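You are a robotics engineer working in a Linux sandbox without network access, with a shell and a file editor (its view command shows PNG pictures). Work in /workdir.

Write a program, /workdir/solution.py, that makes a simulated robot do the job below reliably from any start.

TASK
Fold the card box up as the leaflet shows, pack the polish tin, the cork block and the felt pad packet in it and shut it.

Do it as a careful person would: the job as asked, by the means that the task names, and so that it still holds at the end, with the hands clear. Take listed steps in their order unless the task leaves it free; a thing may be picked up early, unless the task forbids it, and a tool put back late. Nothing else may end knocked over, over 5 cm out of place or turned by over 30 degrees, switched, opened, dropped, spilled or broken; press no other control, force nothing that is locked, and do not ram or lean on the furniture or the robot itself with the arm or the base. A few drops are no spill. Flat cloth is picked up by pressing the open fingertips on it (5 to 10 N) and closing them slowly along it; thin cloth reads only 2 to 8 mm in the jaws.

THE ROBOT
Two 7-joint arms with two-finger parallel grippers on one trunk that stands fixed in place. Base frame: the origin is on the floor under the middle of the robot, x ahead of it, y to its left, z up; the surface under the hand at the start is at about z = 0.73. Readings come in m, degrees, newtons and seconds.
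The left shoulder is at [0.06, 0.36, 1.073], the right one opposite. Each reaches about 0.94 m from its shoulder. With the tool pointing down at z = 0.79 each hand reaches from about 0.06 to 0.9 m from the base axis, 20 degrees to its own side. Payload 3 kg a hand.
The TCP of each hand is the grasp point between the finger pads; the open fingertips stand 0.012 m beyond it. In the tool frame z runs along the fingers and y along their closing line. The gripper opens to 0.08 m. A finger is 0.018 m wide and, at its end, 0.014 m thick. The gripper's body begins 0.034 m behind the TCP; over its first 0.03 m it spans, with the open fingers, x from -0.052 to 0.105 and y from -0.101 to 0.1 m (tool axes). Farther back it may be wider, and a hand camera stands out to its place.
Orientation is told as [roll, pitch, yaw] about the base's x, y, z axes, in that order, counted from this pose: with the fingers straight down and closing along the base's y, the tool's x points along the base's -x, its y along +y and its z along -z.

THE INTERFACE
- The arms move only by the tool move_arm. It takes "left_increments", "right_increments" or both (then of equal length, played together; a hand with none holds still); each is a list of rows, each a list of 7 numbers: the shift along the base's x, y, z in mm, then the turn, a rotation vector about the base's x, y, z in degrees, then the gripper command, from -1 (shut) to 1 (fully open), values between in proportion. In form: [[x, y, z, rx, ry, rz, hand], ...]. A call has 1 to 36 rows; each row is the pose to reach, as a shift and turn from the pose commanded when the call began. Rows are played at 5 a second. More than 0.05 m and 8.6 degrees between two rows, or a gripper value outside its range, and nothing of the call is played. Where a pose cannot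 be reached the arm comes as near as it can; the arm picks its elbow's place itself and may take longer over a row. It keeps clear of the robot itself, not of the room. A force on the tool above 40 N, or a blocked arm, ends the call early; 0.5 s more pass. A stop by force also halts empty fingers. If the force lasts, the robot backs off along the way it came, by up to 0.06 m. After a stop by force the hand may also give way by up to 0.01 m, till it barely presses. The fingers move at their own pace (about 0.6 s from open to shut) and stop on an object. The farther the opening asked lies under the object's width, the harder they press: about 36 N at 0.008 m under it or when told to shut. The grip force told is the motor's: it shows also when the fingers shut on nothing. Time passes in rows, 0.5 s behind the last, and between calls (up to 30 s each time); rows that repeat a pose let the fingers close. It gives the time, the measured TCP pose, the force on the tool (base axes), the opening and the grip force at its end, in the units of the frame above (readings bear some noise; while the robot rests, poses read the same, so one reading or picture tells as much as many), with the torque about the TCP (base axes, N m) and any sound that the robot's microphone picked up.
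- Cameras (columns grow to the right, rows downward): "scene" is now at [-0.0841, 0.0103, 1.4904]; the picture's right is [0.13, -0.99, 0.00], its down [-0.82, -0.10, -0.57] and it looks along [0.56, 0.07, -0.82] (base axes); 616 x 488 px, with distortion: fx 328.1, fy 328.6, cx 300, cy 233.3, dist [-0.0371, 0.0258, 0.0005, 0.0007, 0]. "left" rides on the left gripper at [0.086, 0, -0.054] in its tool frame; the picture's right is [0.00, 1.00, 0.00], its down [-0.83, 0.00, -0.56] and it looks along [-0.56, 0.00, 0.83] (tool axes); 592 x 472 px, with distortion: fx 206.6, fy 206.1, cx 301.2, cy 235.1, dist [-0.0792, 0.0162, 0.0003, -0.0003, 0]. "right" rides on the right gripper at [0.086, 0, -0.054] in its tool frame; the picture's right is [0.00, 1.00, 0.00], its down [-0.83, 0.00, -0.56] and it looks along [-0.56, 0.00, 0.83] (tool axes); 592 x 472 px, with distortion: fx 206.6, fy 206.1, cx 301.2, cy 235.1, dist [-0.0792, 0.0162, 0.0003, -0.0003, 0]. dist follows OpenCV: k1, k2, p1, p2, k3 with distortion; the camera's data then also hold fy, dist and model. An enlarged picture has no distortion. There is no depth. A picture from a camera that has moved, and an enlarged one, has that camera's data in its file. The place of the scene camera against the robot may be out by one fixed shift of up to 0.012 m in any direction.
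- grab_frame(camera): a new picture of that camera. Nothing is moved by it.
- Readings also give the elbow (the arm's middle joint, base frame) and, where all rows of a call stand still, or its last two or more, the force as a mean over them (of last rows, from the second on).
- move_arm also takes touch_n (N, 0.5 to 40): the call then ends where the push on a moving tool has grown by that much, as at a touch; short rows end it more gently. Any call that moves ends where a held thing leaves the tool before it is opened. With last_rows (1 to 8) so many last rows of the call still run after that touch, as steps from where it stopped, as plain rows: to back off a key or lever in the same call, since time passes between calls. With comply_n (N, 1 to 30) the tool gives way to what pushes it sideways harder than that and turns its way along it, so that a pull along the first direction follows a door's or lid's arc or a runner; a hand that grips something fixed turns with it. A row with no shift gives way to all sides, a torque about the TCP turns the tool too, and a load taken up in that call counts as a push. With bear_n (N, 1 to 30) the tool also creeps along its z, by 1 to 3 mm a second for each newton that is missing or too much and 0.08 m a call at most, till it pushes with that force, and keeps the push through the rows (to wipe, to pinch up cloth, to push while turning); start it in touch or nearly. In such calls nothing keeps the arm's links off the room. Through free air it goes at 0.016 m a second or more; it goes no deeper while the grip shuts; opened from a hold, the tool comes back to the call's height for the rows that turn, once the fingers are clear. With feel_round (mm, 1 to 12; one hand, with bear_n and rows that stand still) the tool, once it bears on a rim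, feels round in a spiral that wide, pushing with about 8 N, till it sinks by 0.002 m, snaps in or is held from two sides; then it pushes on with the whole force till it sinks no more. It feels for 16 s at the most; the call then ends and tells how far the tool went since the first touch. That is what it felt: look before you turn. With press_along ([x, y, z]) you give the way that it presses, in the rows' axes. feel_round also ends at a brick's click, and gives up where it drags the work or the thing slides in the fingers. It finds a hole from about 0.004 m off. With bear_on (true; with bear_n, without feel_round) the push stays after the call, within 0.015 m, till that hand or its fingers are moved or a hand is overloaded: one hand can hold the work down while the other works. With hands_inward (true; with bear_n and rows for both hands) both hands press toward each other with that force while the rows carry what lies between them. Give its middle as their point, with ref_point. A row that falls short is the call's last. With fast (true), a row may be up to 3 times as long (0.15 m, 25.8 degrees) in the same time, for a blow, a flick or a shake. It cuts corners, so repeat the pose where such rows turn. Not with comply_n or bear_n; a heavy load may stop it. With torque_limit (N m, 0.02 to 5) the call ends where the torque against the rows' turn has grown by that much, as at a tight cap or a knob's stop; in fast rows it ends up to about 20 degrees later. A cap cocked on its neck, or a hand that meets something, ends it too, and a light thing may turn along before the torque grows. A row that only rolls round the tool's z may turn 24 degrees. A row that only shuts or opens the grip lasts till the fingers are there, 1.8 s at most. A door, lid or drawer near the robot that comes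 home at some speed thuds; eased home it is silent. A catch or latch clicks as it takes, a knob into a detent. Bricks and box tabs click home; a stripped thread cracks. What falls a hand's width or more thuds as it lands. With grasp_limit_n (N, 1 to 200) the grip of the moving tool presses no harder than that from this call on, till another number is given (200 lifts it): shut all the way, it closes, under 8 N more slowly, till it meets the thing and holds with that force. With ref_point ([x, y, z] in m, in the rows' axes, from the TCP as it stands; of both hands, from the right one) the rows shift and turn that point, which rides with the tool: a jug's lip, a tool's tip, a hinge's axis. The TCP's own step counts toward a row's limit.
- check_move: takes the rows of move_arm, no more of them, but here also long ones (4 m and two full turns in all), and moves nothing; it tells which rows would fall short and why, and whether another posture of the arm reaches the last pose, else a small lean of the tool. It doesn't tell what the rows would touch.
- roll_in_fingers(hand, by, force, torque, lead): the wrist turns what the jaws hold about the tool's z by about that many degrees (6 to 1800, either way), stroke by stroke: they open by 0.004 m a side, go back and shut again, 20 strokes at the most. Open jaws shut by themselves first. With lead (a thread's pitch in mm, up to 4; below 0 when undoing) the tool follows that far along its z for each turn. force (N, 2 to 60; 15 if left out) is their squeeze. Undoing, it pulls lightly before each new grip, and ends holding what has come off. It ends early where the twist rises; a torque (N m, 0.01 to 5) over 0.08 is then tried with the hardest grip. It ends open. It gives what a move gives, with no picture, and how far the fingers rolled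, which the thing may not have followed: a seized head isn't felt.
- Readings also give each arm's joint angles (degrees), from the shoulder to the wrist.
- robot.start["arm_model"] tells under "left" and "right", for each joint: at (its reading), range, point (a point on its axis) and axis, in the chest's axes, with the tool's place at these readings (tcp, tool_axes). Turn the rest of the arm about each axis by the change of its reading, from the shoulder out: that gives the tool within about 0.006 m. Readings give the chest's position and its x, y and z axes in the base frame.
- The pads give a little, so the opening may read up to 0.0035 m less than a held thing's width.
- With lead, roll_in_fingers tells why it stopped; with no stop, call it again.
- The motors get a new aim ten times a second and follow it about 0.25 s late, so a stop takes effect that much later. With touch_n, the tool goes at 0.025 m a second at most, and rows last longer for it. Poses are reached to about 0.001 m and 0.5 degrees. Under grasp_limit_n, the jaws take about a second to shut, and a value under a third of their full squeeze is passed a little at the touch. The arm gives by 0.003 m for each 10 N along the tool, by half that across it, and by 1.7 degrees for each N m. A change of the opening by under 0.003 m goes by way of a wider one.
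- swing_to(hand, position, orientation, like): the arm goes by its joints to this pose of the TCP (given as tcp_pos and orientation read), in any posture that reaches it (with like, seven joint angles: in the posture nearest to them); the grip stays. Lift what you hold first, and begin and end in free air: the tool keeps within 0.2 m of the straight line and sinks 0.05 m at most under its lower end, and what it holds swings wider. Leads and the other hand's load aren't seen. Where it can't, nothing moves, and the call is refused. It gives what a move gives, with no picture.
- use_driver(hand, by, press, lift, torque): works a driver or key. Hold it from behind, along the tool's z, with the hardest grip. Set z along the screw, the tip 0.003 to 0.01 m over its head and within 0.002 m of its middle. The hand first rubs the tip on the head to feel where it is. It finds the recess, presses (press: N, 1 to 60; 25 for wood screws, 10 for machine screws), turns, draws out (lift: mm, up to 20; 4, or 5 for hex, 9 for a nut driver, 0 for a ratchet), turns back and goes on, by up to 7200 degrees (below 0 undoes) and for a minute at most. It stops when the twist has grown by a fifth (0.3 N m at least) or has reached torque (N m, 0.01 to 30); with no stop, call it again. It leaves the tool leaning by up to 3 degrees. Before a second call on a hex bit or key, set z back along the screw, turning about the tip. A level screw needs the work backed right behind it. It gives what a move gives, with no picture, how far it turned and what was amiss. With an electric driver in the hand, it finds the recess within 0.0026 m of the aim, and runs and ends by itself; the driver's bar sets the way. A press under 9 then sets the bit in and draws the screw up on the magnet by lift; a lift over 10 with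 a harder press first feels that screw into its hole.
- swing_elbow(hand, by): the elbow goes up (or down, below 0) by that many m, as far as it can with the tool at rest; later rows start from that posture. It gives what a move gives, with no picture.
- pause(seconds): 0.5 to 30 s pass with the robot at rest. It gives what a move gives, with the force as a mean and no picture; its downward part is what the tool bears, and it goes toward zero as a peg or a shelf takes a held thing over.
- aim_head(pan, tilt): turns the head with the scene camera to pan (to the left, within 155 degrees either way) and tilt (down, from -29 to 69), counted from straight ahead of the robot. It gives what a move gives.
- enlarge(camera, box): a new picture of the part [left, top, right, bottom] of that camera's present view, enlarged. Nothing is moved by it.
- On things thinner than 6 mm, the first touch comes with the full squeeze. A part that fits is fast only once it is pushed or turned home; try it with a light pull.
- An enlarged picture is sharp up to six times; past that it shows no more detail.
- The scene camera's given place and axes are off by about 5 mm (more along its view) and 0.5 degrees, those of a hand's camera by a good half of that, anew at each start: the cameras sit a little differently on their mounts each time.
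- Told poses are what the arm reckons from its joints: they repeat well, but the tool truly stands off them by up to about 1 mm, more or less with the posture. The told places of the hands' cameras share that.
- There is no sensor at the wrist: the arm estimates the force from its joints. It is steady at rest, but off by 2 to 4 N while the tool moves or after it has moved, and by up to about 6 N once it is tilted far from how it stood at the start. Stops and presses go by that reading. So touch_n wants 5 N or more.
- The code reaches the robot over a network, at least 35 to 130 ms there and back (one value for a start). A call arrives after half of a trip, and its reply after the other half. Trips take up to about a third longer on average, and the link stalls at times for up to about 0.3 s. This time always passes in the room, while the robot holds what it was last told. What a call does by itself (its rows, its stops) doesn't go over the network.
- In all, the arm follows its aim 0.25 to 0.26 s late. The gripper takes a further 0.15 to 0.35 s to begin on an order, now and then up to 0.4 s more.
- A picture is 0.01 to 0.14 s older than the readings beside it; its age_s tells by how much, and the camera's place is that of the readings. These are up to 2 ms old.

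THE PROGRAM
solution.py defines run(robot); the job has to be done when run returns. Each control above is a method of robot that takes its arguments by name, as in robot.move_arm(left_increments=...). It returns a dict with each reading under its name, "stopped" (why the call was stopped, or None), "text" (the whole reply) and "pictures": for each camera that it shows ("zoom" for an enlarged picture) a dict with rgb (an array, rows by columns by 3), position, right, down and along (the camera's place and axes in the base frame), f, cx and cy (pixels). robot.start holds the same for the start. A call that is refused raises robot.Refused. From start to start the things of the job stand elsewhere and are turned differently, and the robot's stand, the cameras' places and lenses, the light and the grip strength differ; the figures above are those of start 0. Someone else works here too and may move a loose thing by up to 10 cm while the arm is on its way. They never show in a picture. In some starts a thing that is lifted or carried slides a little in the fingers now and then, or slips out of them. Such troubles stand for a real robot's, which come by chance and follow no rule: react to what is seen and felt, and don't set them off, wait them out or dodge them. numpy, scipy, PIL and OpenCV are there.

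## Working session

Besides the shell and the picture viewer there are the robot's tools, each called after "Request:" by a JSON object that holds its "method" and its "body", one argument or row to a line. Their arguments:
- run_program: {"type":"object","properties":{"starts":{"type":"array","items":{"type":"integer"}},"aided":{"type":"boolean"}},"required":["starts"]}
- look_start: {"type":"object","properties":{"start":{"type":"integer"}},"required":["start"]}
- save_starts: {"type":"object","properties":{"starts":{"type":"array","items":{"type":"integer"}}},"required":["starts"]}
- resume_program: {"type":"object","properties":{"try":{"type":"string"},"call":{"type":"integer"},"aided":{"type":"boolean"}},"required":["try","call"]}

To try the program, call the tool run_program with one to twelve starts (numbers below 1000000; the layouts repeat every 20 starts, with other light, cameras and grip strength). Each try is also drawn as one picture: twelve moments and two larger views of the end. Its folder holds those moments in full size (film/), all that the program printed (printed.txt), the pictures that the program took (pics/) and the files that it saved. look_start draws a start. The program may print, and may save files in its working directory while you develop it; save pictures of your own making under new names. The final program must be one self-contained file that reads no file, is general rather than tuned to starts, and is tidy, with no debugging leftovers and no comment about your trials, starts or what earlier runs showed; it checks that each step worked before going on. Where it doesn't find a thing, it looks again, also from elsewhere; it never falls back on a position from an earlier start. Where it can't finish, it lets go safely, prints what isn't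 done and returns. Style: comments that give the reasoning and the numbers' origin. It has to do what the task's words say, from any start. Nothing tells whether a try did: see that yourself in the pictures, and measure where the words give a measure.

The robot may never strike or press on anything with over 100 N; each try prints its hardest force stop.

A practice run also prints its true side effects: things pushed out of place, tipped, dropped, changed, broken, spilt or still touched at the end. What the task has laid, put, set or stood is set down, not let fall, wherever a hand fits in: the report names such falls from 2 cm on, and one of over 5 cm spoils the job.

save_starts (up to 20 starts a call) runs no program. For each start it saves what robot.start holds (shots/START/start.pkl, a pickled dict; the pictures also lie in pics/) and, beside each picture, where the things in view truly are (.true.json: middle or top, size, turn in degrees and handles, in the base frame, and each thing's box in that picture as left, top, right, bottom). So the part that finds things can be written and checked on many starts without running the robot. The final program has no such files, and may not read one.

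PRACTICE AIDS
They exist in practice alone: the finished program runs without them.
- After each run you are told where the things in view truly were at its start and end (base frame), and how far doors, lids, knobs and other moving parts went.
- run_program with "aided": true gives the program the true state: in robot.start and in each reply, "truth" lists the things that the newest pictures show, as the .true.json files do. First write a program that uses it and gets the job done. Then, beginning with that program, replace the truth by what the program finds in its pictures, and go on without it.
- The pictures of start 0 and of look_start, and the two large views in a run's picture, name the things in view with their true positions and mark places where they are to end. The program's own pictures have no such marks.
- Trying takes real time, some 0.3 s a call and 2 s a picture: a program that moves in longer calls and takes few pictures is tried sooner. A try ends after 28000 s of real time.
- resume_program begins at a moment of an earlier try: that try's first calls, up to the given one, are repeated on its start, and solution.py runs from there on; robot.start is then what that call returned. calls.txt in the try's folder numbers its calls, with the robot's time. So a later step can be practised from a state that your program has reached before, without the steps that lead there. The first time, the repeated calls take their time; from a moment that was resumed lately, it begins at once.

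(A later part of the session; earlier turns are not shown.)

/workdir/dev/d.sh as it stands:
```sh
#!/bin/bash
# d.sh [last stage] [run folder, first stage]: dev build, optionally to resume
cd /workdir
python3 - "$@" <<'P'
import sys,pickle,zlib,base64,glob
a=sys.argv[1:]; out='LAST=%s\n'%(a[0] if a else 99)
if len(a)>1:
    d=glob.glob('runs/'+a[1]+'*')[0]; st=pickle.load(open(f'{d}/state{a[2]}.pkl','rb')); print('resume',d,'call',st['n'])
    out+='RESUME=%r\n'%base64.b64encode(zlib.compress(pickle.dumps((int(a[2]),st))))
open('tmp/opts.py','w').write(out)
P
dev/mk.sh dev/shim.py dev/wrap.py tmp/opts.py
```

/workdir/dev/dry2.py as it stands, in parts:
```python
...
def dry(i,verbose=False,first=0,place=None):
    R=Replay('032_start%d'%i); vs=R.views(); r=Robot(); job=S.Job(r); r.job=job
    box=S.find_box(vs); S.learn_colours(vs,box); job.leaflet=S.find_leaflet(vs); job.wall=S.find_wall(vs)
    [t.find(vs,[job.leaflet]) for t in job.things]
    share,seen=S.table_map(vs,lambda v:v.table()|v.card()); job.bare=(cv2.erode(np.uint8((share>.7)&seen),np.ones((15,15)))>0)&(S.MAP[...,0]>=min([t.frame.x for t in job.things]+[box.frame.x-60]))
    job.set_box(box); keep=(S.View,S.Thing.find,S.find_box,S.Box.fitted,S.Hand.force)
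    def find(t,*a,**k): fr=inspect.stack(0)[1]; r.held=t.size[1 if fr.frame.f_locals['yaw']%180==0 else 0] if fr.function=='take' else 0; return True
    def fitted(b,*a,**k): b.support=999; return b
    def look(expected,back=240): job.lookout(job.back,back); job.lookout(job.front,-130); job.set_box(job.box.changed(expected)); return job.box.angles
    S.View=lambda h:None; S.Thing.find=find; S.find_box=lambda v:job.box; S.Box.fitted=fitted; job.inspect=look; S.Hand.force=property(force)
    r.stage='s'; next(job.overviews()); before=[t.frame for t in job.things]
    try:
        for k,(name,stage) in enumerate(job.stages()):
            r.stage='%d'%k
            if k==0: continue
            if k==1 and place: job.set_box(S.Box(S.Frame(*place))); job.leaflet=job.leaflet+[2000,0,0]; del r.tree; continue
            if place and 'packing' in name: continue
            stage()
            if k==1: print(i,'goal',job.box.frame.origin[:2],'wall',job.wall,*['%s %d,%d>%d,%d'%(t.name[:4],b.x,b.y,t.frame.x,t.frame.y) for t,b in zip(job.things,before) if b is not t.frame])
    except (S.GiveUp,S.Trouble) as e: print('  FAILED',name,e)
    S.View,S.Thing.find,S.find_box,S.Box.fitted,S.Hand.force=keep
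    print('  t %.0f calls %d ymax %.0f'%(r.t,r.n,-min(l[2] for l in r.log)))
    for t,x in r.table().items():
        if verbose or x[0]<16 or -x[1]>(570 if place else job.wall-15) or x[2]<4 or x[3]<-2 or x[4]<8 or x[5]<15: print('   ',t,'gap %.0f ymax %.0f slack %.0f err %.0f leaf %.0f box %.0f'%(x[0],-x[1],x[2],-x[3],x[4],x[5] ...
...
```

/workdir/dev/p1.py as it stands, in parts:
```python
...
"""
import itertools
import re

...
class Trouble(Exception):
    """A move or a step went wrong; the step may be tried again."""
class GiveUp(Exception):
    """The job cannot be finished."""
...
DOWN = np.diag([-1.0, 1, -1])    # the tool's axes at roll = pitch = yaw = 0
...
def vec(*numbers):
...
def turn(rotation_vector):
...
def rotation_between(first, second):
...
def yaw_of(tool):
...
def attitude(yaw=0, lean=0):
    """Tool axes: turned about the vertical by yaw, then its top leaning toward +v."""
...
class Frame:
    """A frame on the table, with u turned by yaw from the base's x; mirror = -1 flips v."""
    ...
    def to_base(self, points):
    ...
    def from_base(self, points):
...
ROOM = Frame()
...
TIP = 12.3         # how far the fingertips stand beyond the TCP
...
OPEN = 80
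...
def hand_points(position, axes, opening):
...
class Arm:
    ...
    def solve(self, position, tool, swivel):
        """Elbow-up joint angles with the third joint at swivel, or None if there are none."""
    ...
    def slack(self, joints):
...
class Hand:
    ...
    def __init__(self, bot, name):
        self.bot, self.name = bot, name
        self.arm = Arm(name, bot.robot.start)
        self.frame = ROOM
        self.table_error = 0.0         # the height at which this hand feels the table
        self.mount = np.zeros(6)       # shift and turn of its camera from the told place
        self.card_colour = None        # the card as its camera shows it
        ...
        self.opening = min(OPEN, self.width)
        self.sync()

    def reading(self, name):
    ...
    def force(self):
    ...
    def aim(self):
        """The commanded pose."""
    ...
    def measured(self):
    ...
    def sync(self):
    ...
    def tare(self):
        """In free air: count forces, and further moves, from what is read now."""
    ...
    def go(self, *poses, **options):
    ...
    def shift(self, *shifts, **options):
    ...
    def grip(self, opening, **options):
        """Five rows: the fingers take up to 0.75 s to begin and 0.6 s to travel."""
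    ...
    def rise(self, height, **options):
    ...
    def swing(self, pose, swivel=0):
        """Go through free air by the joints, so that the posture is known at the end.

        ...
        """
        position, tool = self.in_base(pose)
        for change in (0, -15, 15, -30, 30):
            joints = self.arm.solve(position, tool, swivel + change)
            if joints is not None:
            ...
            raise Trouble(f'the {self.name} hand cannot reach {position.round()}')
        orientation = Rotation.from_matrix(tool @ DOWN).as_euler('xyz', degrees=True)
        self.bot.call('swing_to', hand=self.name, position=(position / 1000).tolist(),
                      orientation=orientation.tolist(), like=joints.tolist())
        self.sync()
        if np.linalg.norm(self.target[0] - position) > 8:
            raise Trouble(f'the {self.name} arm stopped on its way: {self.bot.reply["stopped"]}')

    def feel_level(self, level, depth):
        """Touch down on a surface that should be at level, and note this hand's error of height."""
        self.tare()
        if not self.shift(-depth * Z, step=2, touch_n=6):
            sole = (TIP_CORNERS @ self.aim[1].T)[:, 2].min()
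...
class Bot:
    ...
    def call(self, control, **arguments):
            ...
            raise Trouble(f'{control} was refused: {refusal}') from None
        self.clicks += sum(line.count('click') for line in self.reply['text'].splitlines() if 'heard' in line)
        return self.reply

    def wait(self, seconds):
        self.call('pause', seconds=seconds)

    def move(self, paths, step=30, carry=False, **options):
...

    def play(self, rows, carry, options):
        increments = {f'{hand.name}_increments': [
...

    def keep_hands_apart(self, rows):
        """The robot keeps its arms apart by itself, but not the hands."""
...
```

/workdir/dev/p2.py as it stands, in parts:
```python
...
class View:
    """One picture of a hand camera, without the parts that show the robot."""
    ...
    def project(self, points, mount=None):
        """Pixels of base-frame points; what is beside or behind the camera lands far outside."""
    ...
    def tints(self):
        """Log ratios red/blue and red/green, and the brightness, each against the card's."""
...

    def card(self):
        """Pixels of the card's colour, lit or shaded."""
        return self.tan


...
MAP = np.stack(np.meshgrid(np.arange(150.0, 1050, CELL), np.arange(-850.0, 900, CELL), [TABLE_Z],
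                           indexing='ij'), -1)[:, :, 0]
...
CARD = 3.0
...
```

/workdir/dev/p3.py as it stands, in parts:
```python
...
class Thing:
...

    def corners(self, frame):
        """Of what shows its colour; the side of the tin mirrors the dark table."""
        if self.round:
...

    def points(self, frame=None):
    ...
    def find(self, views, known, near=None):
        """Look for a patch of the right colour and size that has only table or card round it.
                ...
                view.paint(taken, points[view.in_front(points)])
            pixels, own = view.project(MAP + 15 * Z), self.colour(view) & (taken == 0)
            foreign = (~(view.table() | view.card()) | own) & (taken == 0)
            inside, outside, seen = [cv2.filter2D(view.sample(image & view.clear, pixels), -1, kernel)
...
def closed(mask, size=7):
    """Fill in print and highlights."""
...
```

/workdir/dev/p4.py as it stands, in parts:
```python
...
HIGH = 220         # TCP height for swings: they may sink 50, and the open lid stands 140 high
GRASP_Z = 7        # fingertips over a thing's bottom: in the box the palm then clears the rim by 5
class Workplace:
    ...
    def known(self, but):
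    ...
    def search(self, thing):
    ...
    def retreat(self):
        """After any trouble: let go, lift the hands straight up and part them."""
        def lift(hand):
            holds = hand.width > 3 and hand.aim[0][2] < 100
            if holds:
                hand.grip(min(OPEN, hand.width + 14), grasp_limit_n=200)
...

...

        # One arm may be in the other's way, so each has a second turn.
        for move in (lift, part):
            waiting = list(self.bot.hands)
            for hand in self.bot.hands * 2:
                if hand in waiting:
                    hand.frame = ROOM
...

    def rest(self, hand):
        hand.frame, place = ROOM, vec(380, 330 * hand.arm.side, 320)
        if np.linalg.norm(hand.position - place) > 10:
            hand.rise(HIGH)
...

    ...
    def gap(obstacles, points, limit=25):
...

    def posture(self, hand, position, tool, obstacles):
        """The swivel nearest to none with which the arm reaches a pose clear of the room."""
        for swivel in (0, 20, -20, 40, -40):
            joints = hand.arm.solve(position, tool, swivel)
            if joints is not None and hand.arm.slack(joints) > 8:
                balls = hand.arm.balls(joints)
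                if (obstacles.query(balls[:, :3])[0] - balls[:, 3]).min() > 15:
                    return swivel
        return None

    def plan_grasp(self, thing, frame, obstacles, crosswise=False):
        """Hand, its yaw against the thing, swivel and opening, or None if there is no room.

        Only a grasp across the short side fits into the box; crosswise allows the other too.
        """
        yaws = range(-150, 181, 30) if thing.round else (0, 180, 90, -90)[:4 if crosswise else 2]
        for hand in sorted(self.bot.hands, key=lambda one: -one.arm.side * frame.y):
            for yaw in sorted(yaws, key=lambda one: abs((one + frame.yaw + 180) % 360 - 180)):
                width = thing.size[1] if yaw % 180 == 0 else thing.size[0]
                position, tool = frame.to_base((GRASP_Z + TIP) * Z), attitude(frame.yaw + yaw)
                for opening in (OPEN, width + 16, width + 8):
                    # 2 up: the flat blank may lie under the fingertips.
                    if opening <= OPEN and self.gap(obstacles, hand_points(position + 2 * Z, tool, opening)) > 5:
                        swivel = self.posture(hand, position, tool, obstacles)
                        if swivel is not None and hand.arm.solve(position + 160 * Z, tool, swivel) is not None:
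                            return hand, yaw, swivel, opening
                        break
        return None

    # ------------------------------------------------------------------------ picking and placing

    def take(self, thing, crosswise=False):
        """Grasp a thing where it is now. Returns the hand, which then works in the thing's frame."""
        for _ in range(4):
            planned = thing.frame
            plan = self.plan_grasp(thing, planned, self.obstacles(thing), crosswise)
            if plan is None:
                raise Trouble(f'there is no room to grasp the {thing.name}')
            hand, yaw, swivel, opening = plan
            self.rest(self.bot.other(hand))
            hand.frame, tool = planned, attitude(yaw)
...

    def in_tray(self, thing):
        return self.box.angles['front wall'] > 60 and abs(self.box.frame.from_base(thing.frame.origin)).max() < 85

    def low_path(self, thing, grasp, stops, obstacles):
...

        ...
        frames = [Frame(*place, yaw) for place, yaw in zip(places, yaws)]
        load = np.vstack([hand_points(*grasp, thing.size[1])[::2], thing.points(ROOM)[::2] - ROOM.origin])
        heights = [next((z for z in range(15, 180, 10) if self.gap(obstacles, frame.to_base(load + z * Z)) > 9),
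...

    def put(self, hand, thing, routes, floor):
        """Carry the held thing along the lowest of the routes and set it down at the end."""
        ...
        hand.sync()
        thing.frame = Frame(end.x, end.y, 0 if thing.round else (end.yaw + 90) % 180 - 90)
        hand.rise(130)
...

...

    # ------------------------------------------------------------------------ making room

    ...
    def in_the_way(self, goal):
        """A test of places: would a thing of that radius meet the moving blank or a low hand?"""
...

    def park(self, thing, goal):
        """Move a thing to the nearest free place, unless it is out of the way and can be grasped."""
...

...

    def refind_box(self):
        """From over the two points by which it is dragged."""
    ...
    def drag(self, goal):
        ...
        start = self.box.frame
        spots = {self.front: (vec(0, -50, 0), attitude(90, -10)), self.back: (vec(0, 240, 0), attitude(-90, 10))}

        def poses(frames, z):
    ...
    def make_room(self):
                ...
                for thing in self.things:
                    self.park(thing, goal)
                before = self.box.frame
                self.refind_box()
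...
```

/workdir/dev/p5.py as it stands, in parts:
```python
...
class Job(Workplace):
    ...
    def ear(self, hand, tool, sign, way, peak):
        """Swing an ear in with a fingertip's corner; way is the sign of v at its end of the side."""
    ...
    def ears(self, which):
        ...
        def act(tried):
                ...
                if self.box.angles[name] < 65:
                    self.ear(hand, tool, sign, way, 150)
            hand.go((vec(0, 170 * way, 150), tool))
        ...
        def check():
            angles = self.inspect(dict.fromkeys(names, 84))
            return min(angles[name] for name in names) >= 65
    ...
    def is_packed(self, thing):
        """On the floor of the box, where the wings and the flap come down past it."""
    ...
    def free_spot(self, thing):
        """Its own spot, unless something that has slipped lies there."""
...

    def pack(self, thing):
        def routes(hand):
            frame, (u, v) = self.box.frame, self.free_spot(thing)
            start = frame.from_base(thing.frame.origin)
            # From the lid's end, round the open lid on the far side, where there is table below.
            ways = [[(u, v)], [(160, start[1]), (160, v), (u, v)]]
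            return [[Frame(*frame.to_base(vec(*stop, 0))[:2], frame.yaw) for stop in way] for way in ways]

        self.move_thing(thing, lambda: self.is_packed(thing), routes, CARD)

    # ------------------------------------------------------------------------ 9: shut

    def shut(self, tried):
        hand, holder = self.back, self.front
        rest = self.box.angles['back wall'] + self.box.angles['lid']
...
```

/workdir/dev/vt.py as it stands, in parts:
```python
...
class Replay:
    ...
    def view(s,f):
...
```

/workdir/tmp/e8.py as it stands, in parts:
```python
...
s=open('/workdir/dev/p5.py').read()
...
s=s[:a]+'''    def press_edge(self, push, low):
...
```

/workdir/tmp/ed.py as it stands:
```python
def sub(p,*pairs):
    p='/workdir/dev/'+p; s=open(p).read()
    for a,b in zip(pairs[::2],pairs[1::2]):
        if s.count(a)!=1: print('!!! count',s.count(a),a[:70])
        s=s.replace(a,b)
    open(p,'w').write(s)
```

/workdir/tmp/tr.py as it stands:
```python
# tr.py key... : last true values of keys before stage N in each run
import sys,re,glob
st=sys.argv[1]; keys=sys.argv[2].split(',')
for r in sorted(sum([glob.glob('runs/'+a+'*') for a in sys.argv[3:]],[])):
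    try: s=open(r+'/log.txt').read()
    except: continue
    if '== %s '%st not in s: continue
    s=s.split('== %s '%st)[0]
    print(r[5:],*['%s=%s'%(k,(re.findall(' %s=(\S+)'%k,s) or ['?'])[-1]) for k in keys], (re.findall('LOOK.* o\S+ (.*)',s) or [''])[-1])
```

```bash
cd /workdir; cat > tmp/e11.py <<'E'
import sys; sys.path.insert(0,'tmp')
from ed import sub
def block(p,a,b,new):
    p='/workdir/dev/'+p; s=open(p).read(); assert s.count(a)==1,a; i=s.index(a); j=s.index(b,i); open(p,'w').write(s[:i]+new+s[j:])
block('p1.py',"        for change in (0, -15, 15, -30, 30):\n","        self.sync()\n        if np.linalg.norm(self.target[0] - position) > 8",
'''        orientation = Rotation.from_matrix(tool @ DOWN).as_euler('xyz', degrees=True)
        for change in (0, -15, 15, -30, 30):
            joints = self.arm.solve(position, tool, swivel + change)
            if joints is not None:
                with contextlib.suppress(Trouble):
                    self.bot.call('swing_to', hand=self.name, position=(position / 1000).tolist(),
                                  orientation=orientation.tolist(), like=joints.tolist())
                    break
        else:
            raise Trouble(f'the {self.name} hand finds no way to {position.round()}')
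''')
sub('p1.py',"import itertools\n","import contextlib\nimport itertools\n",
"""if 'heard' in line)
        return self.reply
""","""if 'heard' in line)
        if self.reply['stopped']:    # this ends the other hand's push too
            for hand in self.hands:
                hand.sync()
        return self.reply
""")
block('p1.py',"    def play(self, rows, carry, options):","    def keep_hands_apart",
'''    def play(self, rows, carry, options, spare=2):
        aims = {hand: hand.target for hand in self.hands}
        increments = {f'{hand.name}_increments': [
            [*(position - aims[hand][0]).tolist(), *rotation_between(aims[hand][1], tool).tolist(),
             float(opening / 40 - 1)] for position, tool, opening in rows[hand]] for hand in rows}
        reply = self.call('move_arm', **increments, **options)
        stop, short = reply['stopped'] or '', 'out of reach' in reply['text']
        for hand in rows:
            hand.opening = rows[hand][-1][2]
            hand.target = hand.measured() if stop or short else rows[hand][-1][:2]
        # Card that slides in the jaws passes for a lost thing, and a fingertip on card may give
        # a brief jolt. Go on from there, unless the hand had to back off from a lasting force.
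        row = re.search(r'row (\\d+)', stop)
        if row and spare and not carry and ('left the tool' in stop or 'its limit' in stop and not options):
            rest = {hand: rows[hand][max(0, int(row[1]) - 2):] for hand in rows}
            if all(np.linalg.norm(rest[hand][0][0] - hand.target[0]) < 25 for hand in rows):
                for hand in set(aims) - set(rows):
                    self.play({hand: [(*aims[hand], hand.opening)]}, carry, {}, 0)
                return self.play(rest, carry, options, spare - 1)
        if short or (stop and 'touch_n' not in options):
            raise Trouble(stop or 'a pose was out of reach')
        return not stop

''')
sub('p3.py',"""            pixels, own = view.project(MAP + 15 * Z), self.colour(view) & (taken == 0)
""","""            # Glare can wash all colour out of a top; near a known place, white will do as well.
            own = (self.colour(view) | closed(view.glare() & (near is not None))) & (taken == 0)
            pixels = view.project(MAP + 15 * Z)
""")
sub('p2.py',"""    def card(self):
""","""    def glare(self):
        red_blue, _, brightness = self.tints()
        return (brightness > 0.85) & (red_blue < -0.25)

    def card(self):
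""")
block('p4.py',"    def rest(self, hand):","        if np.linalg.norm(hand.position - place)",
'''    def rest(self, hand, x=380):
        hand.frame, place = ROOM, vec(x, 350 * hand.arm.side, 330)
''')
block('p4.py',"    def posture(self","    def in_tray",
'''    def posture(self, hand, position, tool, obstacles):
        """The swivel nearest to none with which the arm can come down to a pose, clear of the room."""
        for swivel in (0, 20, -20, 40, -40):
            postures = [hand.arm.solve(position + z * Z, tool, swivel) for z in (0, 80, 160)]
            if all(joints is not None and hand.arm.slack(joints) > 9 for joints in postures):
                balls = hand.arm.balls(postures[0])
                if (obstacles.query(balls[:, :3])[0] - balls[:, 3]).min() > 15:
                    return swivel
        return None

    def grasps(self, thing, frame, obstacles, fitting=False):
        """Yields hand, tool axes in the thing's frame, swivel and opening, the best first.

        Only an upright grasp across the short side fits into the box. Close to the shoulder or
        to the leaflet it may take a crosswise or a tilted one to get the thing out first.
        """
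        position, every = frame.to_base((GRASP_Z + TIP) * Z), range(0, 360, 30 if thing.round else 90)
        kinds = [(every if thing.round else (0, 180), 0), (every, 0), (every, 27), (every, -27)]
        for hand in sorted(self.bot.hands, key=lambda one: -one.arm.side * frame.y):
            if fitting and hand.arm.side * frame.y < -200:
                continue
            for yaws, tilt in kinds[:1 if fitting else 4]:
                for yaw in sorted(yaws, key=lambda one: abs((one + frame.yaw + 180) % 360 - 180)):
                    local = attitude(yaw) @ turn(tilt * V)
                    tool, width = frame.axes @ local, thing.width(local)
                    # 2 up: the flat blank may lie under the fingertips.
                    openings = [opening for opening in (OPEN, width + 16, width + 8) if opening <= OPEN
                                and self.gap(obstacles, hand_points(position + 2 * Z, tool, opening)) > 5]
                    swivel = self.posture(hand, position, tool, obstacles) if openings else None
                    if swivel is not None:
                        yield hand, local, swivel, openings[0]
                        break

    # ------------------------------------------------------------------------ picking and placing

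    def take(self, thing, skip):
        """Grasp a thing where it is now. Returns the hand, which then works in the thing's frame."""
        for _ in range(4):
            planned = thing.frame
            plans = list(itertools.islice(self.grasps(thing, planned, self.obstacles(thing)), skip + 1))
            if not plans:
                raise Trouble(f'there is no room to grasp the {thing.name}')
            hand, tool, swivel, opening = plans[skip % len(plans)]
            self.rest(self.bot.other(hand), 620 if planned.x < 480 and hand.arm.side * planned.y < -60 else 380)
            hand.frame = planned
            hand.rise(HIGH - 40)
            hand.swing(((HIGH - 40) * Z, tool), swivel)
            hand.go((100 * Z, tool, OPEN))
            if not thing.find([View(hand)], self.known(thing), planned.origin):
                self.search(thing)
                continue
            turned = (thing.frame.yaw - planned.yaw + 90) % 180 - 90
            if np.linalg.norm(thing.frame.origin - planned.origin) > 15 or abs(turned) > 20:
                continue
            hand.frame = thing.frame = Frame(thing.frame.x, thing.frame.y, planned.yaw + turned)
            hand.go(*[(44 * Z, tool, opening)] * 3)
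            hand.tare()
            floor = CARD if self.in_tray(thing) else 0
            if hand.go(((floor + GRASP_Z + TIP) * Z, tool), step=5, touch_n=10):
                hand.grip(0)
                if -6 < hand.width - thing.width(tool) < 4:    # the pads give, so it may read 3.5 less
                    return hand
                hand.grip(opening)
            hand.rise(100)
        raise Trouble(f'the {thing.name} was not grasped')

''')
sub('p3.py',"""    def corners(self, frame):
""","""    def width(self, tool):
        \"\"\"Between the fingers of a tool whose axes are given in the thing's frame.\"\"\"
        return self.size[int(abs(tool[1, 1]) > 0.7)]

    def corners(self, frame):
""")
sub('p4.py',"hand_points(*grasp, thing.size[1])","hand_points(*grasp, thing.width(grasp[1]))")
block('p4.py',"        thing.frame = Frame(end.x, end.y, 0 if thing.round","    # ------------------------------------------------------------------------ making room",
'''        meant = thing.frame = Frame(end.x, end.y, 0 if thing.round else (end.yaw + 90) % 180 - 90)
        hand.rise(130)
        if not thing.find([View(hand)], self.known(thing), end.origin):
            raise Trouble(f'the {thing.name} is not where it was put')
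        if np.linalg.norm(thing.frame.origin - meant.origin) < 14:    # a wall may hide as much of it
            thing.frame = meant

    def move_thing(self, thing, done, deliver):
        for tried in range(6):
            if done():
                return
            try:
                deliver(self.take(thing, tried // 2))
            except Trouble as trouble:
                print(f'Moving the {thing.name}: {trouble}')
                self.retreat()
                self.search(thing)
        if not done():
            raise GiveUp(f'the {thing.name} could not be moved')

''')
block('p4.py',"    def park(self","    def refind_box",
'''    def park(self, hand, thing, in_the_way):
        """Set the held thing down at the nearest free place where it can be grasped to be packed."""
        places, obstacles = MAP[::2, ::2][self.bare[::2, ::2]], self.obstacles(thing)
        places = places[~in_the_way(places, thing.radius + 10) & (places[:, 0] < 790)]
        for other in self.things:
            if other is not thing:
                places = places[np.linalg.norm(places - other.frame.origin, axis=1) > 115]
        yaw = yaw_of(hand.aim[1])
        tool = turn(-yaw * Z) @ hand.aim[1]    # the hand ends with no yaw
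        for place in sorted(places, key=lambda one: np.linalg.norm(one - thing.frame.origin)):
            position, lying = place + (GRASP_Z + TIP + 2) * Z, Frame(*place[:2], -yaw)
            if (self.gap(obstacles, hand_points(position + 25 * Z, tool, OPEN)) > 20
                    and self.gap(obstacles, thing.points(lying)) > 20
                    and self.posture(hand, position, tool, obstacles) == 0
                    and any(self.grasps(thing, lying, obstacles, fitting=True))):
                return self.put(hand, thing, [[Frame(*place[:2])]], 0)
        raise Trouble('there is no free place')

    def clear_away(self, thing, in_the_way):
        def done():
            return (not in_the_way(thing.frame.origin, thing.radius)
                    and any(self.grasps(thing, thing.frame, self.obstacles(thing), fitting=True)))

        self.move_thing(thing, done, lambda hand: self.park(hand, thing, in_the_way))

''')
sub('p4.py',"                    self.park(thing, goal)\n","                    self.clear_away(thing, self.in_the_way(goal))\n",
"""        spots = {self.front: (vec(0, -50, 0), attitude(90, -10)), self.back: (vec(0, 240, 0), attitude(-90, 10))}
""","""        askew = turn(6 * V)    # on one corner of a fingertip, so that its contact is well defined
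        spots = {self.front: (vec(0, -50, 0), askew @ attitude(90, -10)),
                 self.back: (vec(0, 240, 0), askew @ attitude(-90, 10))}
""",
"""        # One arm may be in the other's way, so each has a second turn.
        for move in (lift, part):
            waiting = list(self.bot.hands)
            for hand in self.bot.hands * 2:
""","""        # The lower hand holds the work, so it goes last. One arm may be in the other's way,
        # so each has a second turn.
        for move in (lift, part):
            waiting = sorted(self.bot.hands, key=lambda one: -one.position[2])
            for hand in waiting * 2:
""")
block('p5.py',"    def pack(self, thing):","    # ------------------------------------------------------------------------ 9: shut",
'''    def pack(self, thing):
        def deliver(hand):
            tool, frame = hand.aim[1], self.box.frame
            if tool[2, 2] > -0.99 or thing.width(tool) != thing.size[1]:
                return self.park(hand, thing, self.in_the_way(frame))
            (u, v), start = self.free_spot(thing), frame.from_base(thing.frame.origin)
            # From the lid's end, round the open lid on the far side, where there is table below.
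            ways = [[(u, v)], [(160, start[1]), (160, v), (u, v)]]
            self.put(hand, thing, [[Frame(*frame.to_base(vec(*stop, 0))[:2], frame.yaw) for stop in way]
                                   for way in ways], CARD)

        self.move_thing(thing, lambda: self.is_packed(thing), deliver)

''')
sub('p5.py',"self.ear(hand, tool, sign, way, 150)","""# A back ear that sticks out would block the rising wall from above.
                    self.ear(hand, tool, sign, way, 150 if way < 0 else 161)""",
"dict.fromkeys(names, 84)","dict.fromkeys(names, 84 if way < 0 else 90)")
E
python3 tmp/e11.py; sed -i "s/r.held=t.size\[1 if fr.frame.f_locals\['yaw'\]%180==0 else 0\] if/r.held=t.width(fr.frame.f_locals['tool']) if/" dev/dry2.py; sed -i "s/R=Replay('032_start%d'%i); vs=R.views()/R=Replay(sorted(glob.glob('\/workdir\/runs\/0[34]*_start%d'%i),key=lambda f:not glob.glob(f+'\/v008.pkl'))[0]); vs=R.views(4)/" dev/dry2.py; time python3 dev/dry2.py "[4,5,0,6,3,8]" | grep -v "8:wing\*\|8:lid_flap\*"
```

```text
4 goal [ 390. -110.] wall 645.0 cork 417,-369>450,-430 felt 429,378>510,380 poli 304,-277>570,-400
  t 583 calls 291 ymax 561
    4:ears gap 40 ymax 480 slack 2 err 0 leaf 161 box 99
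    8:wing gap 10 ymax 474 slack 3 err 0 leaf 141 box 99
    8:lid_flap gap -2 ymax 561 slack 12 err 0 leaf 253 box 99
5 goal [ 400. -110.] wall 600.0 poli 471,-337>410,-400
  t 544 calls 267 ymax 553
    4:ears gap 43 ymax 480 slack 3 err 0 leaf 174 box 99
    8:wing gap 13 ymax 470 slack 4 err 0 leaf 36 box 99
    8:lid_flap gap 2 ymax 553 slack 14 err 0 leaf 220 box 99
0 goal [ 405. -110.] wall 645.0 cork 361,-336>410,-410
  t 547 calls 268 ymax 580
    4:ears gap 44 ymax 480 slack 3 err 0 leaf 208 box 99
    8:wing gap 14 ymax 470 slack 5 err 0 leaf 179 box 99
    8:lid_flap gap 3 ymax 548 slack 15 err 0 leaf 249 box 99
6 goal [405. 110.] wall 650.0 felt 417,343>500,410 poli 398,-282>540,-370
  t 571 calls 280 ymax 529
    4:ears gap 44 ymax 480 slack 3 err 0 leaf 139 box 99
    8:wing gap 14 ymax 471 slack 5 err 0 leaf 247 box 99
    8:lid_flap gap 3 ymax 471 slack 15 err 0 leaf 313 box 99
3 goal [530. 110.] wall 705.0 cork 696,-84>760,-80
  t 549 calls 267 ymax 573
8 goal [ 485. -110.] wall 645.0 cork 393,-182>580,-410
  t 552 calls 268 ymax 518
real	0m49.435s
user	0m47.606s
sys	0m0.380s
```

```bash
cd /workdir; cat > tmp/e12.py <<'E'
import sys; sys.path.insert(0,'tmp')
from ed import sub
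sub('p1.py',"""        if row and spare and not carry and ('left the tool' in stop or 'its limit' in stop and not options):
""","""        jolt = 'its limit' in stop and not re.search('other arm|outside', stop) and not options
        if row and spare and (jolt or 'left the tool' in stop and not carry):
""")
sub('p4.py',"""            holds = hand.width > 3 and hand.aim[0][2] < 100
""","""            if hand.width > 35 and hand.reading('grasp_force') > 5:    # a thing is set down first
                hand.zero = hand.reading('ft_force')
                hand.shift(min(0, GRASP_Z + TIP - hand.position[2]) * Z, step=4, touch_n=6, carry=True)
            holds = hand.width > 3 and hand.aim[0][2] < 100
""")
E
python3 tmp/e12.py; cat >> tmp/ed.py <<'E'
def block(p,a,b,new):
    p='/workdir/dev/'+p; s=open(p).read(); assert s.count(a)==1,a; i=s.index(a); j=s.index(b,i); open(p,'w').write(s[:i]+new+s[j:])
E
cat > tmp/sum.sh <<'E'
#!/bin/bash
# sum.sh run: stops and troubles
for r in /workdir/runs/$1*; do echo "${r##*/}: $(grep -c LOOK $r/log.txt) looks"; grep "STOP" $r/log.txt | grep -v "changed by as much" | sed 's/(the readings are from after the stop)//' | cut -c1-${2:-170}; done
E
chmod +x tmp/sum.sh; dev/d.sh; cp solution.py tmp/sol040.py
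```

```text
(no output)
```

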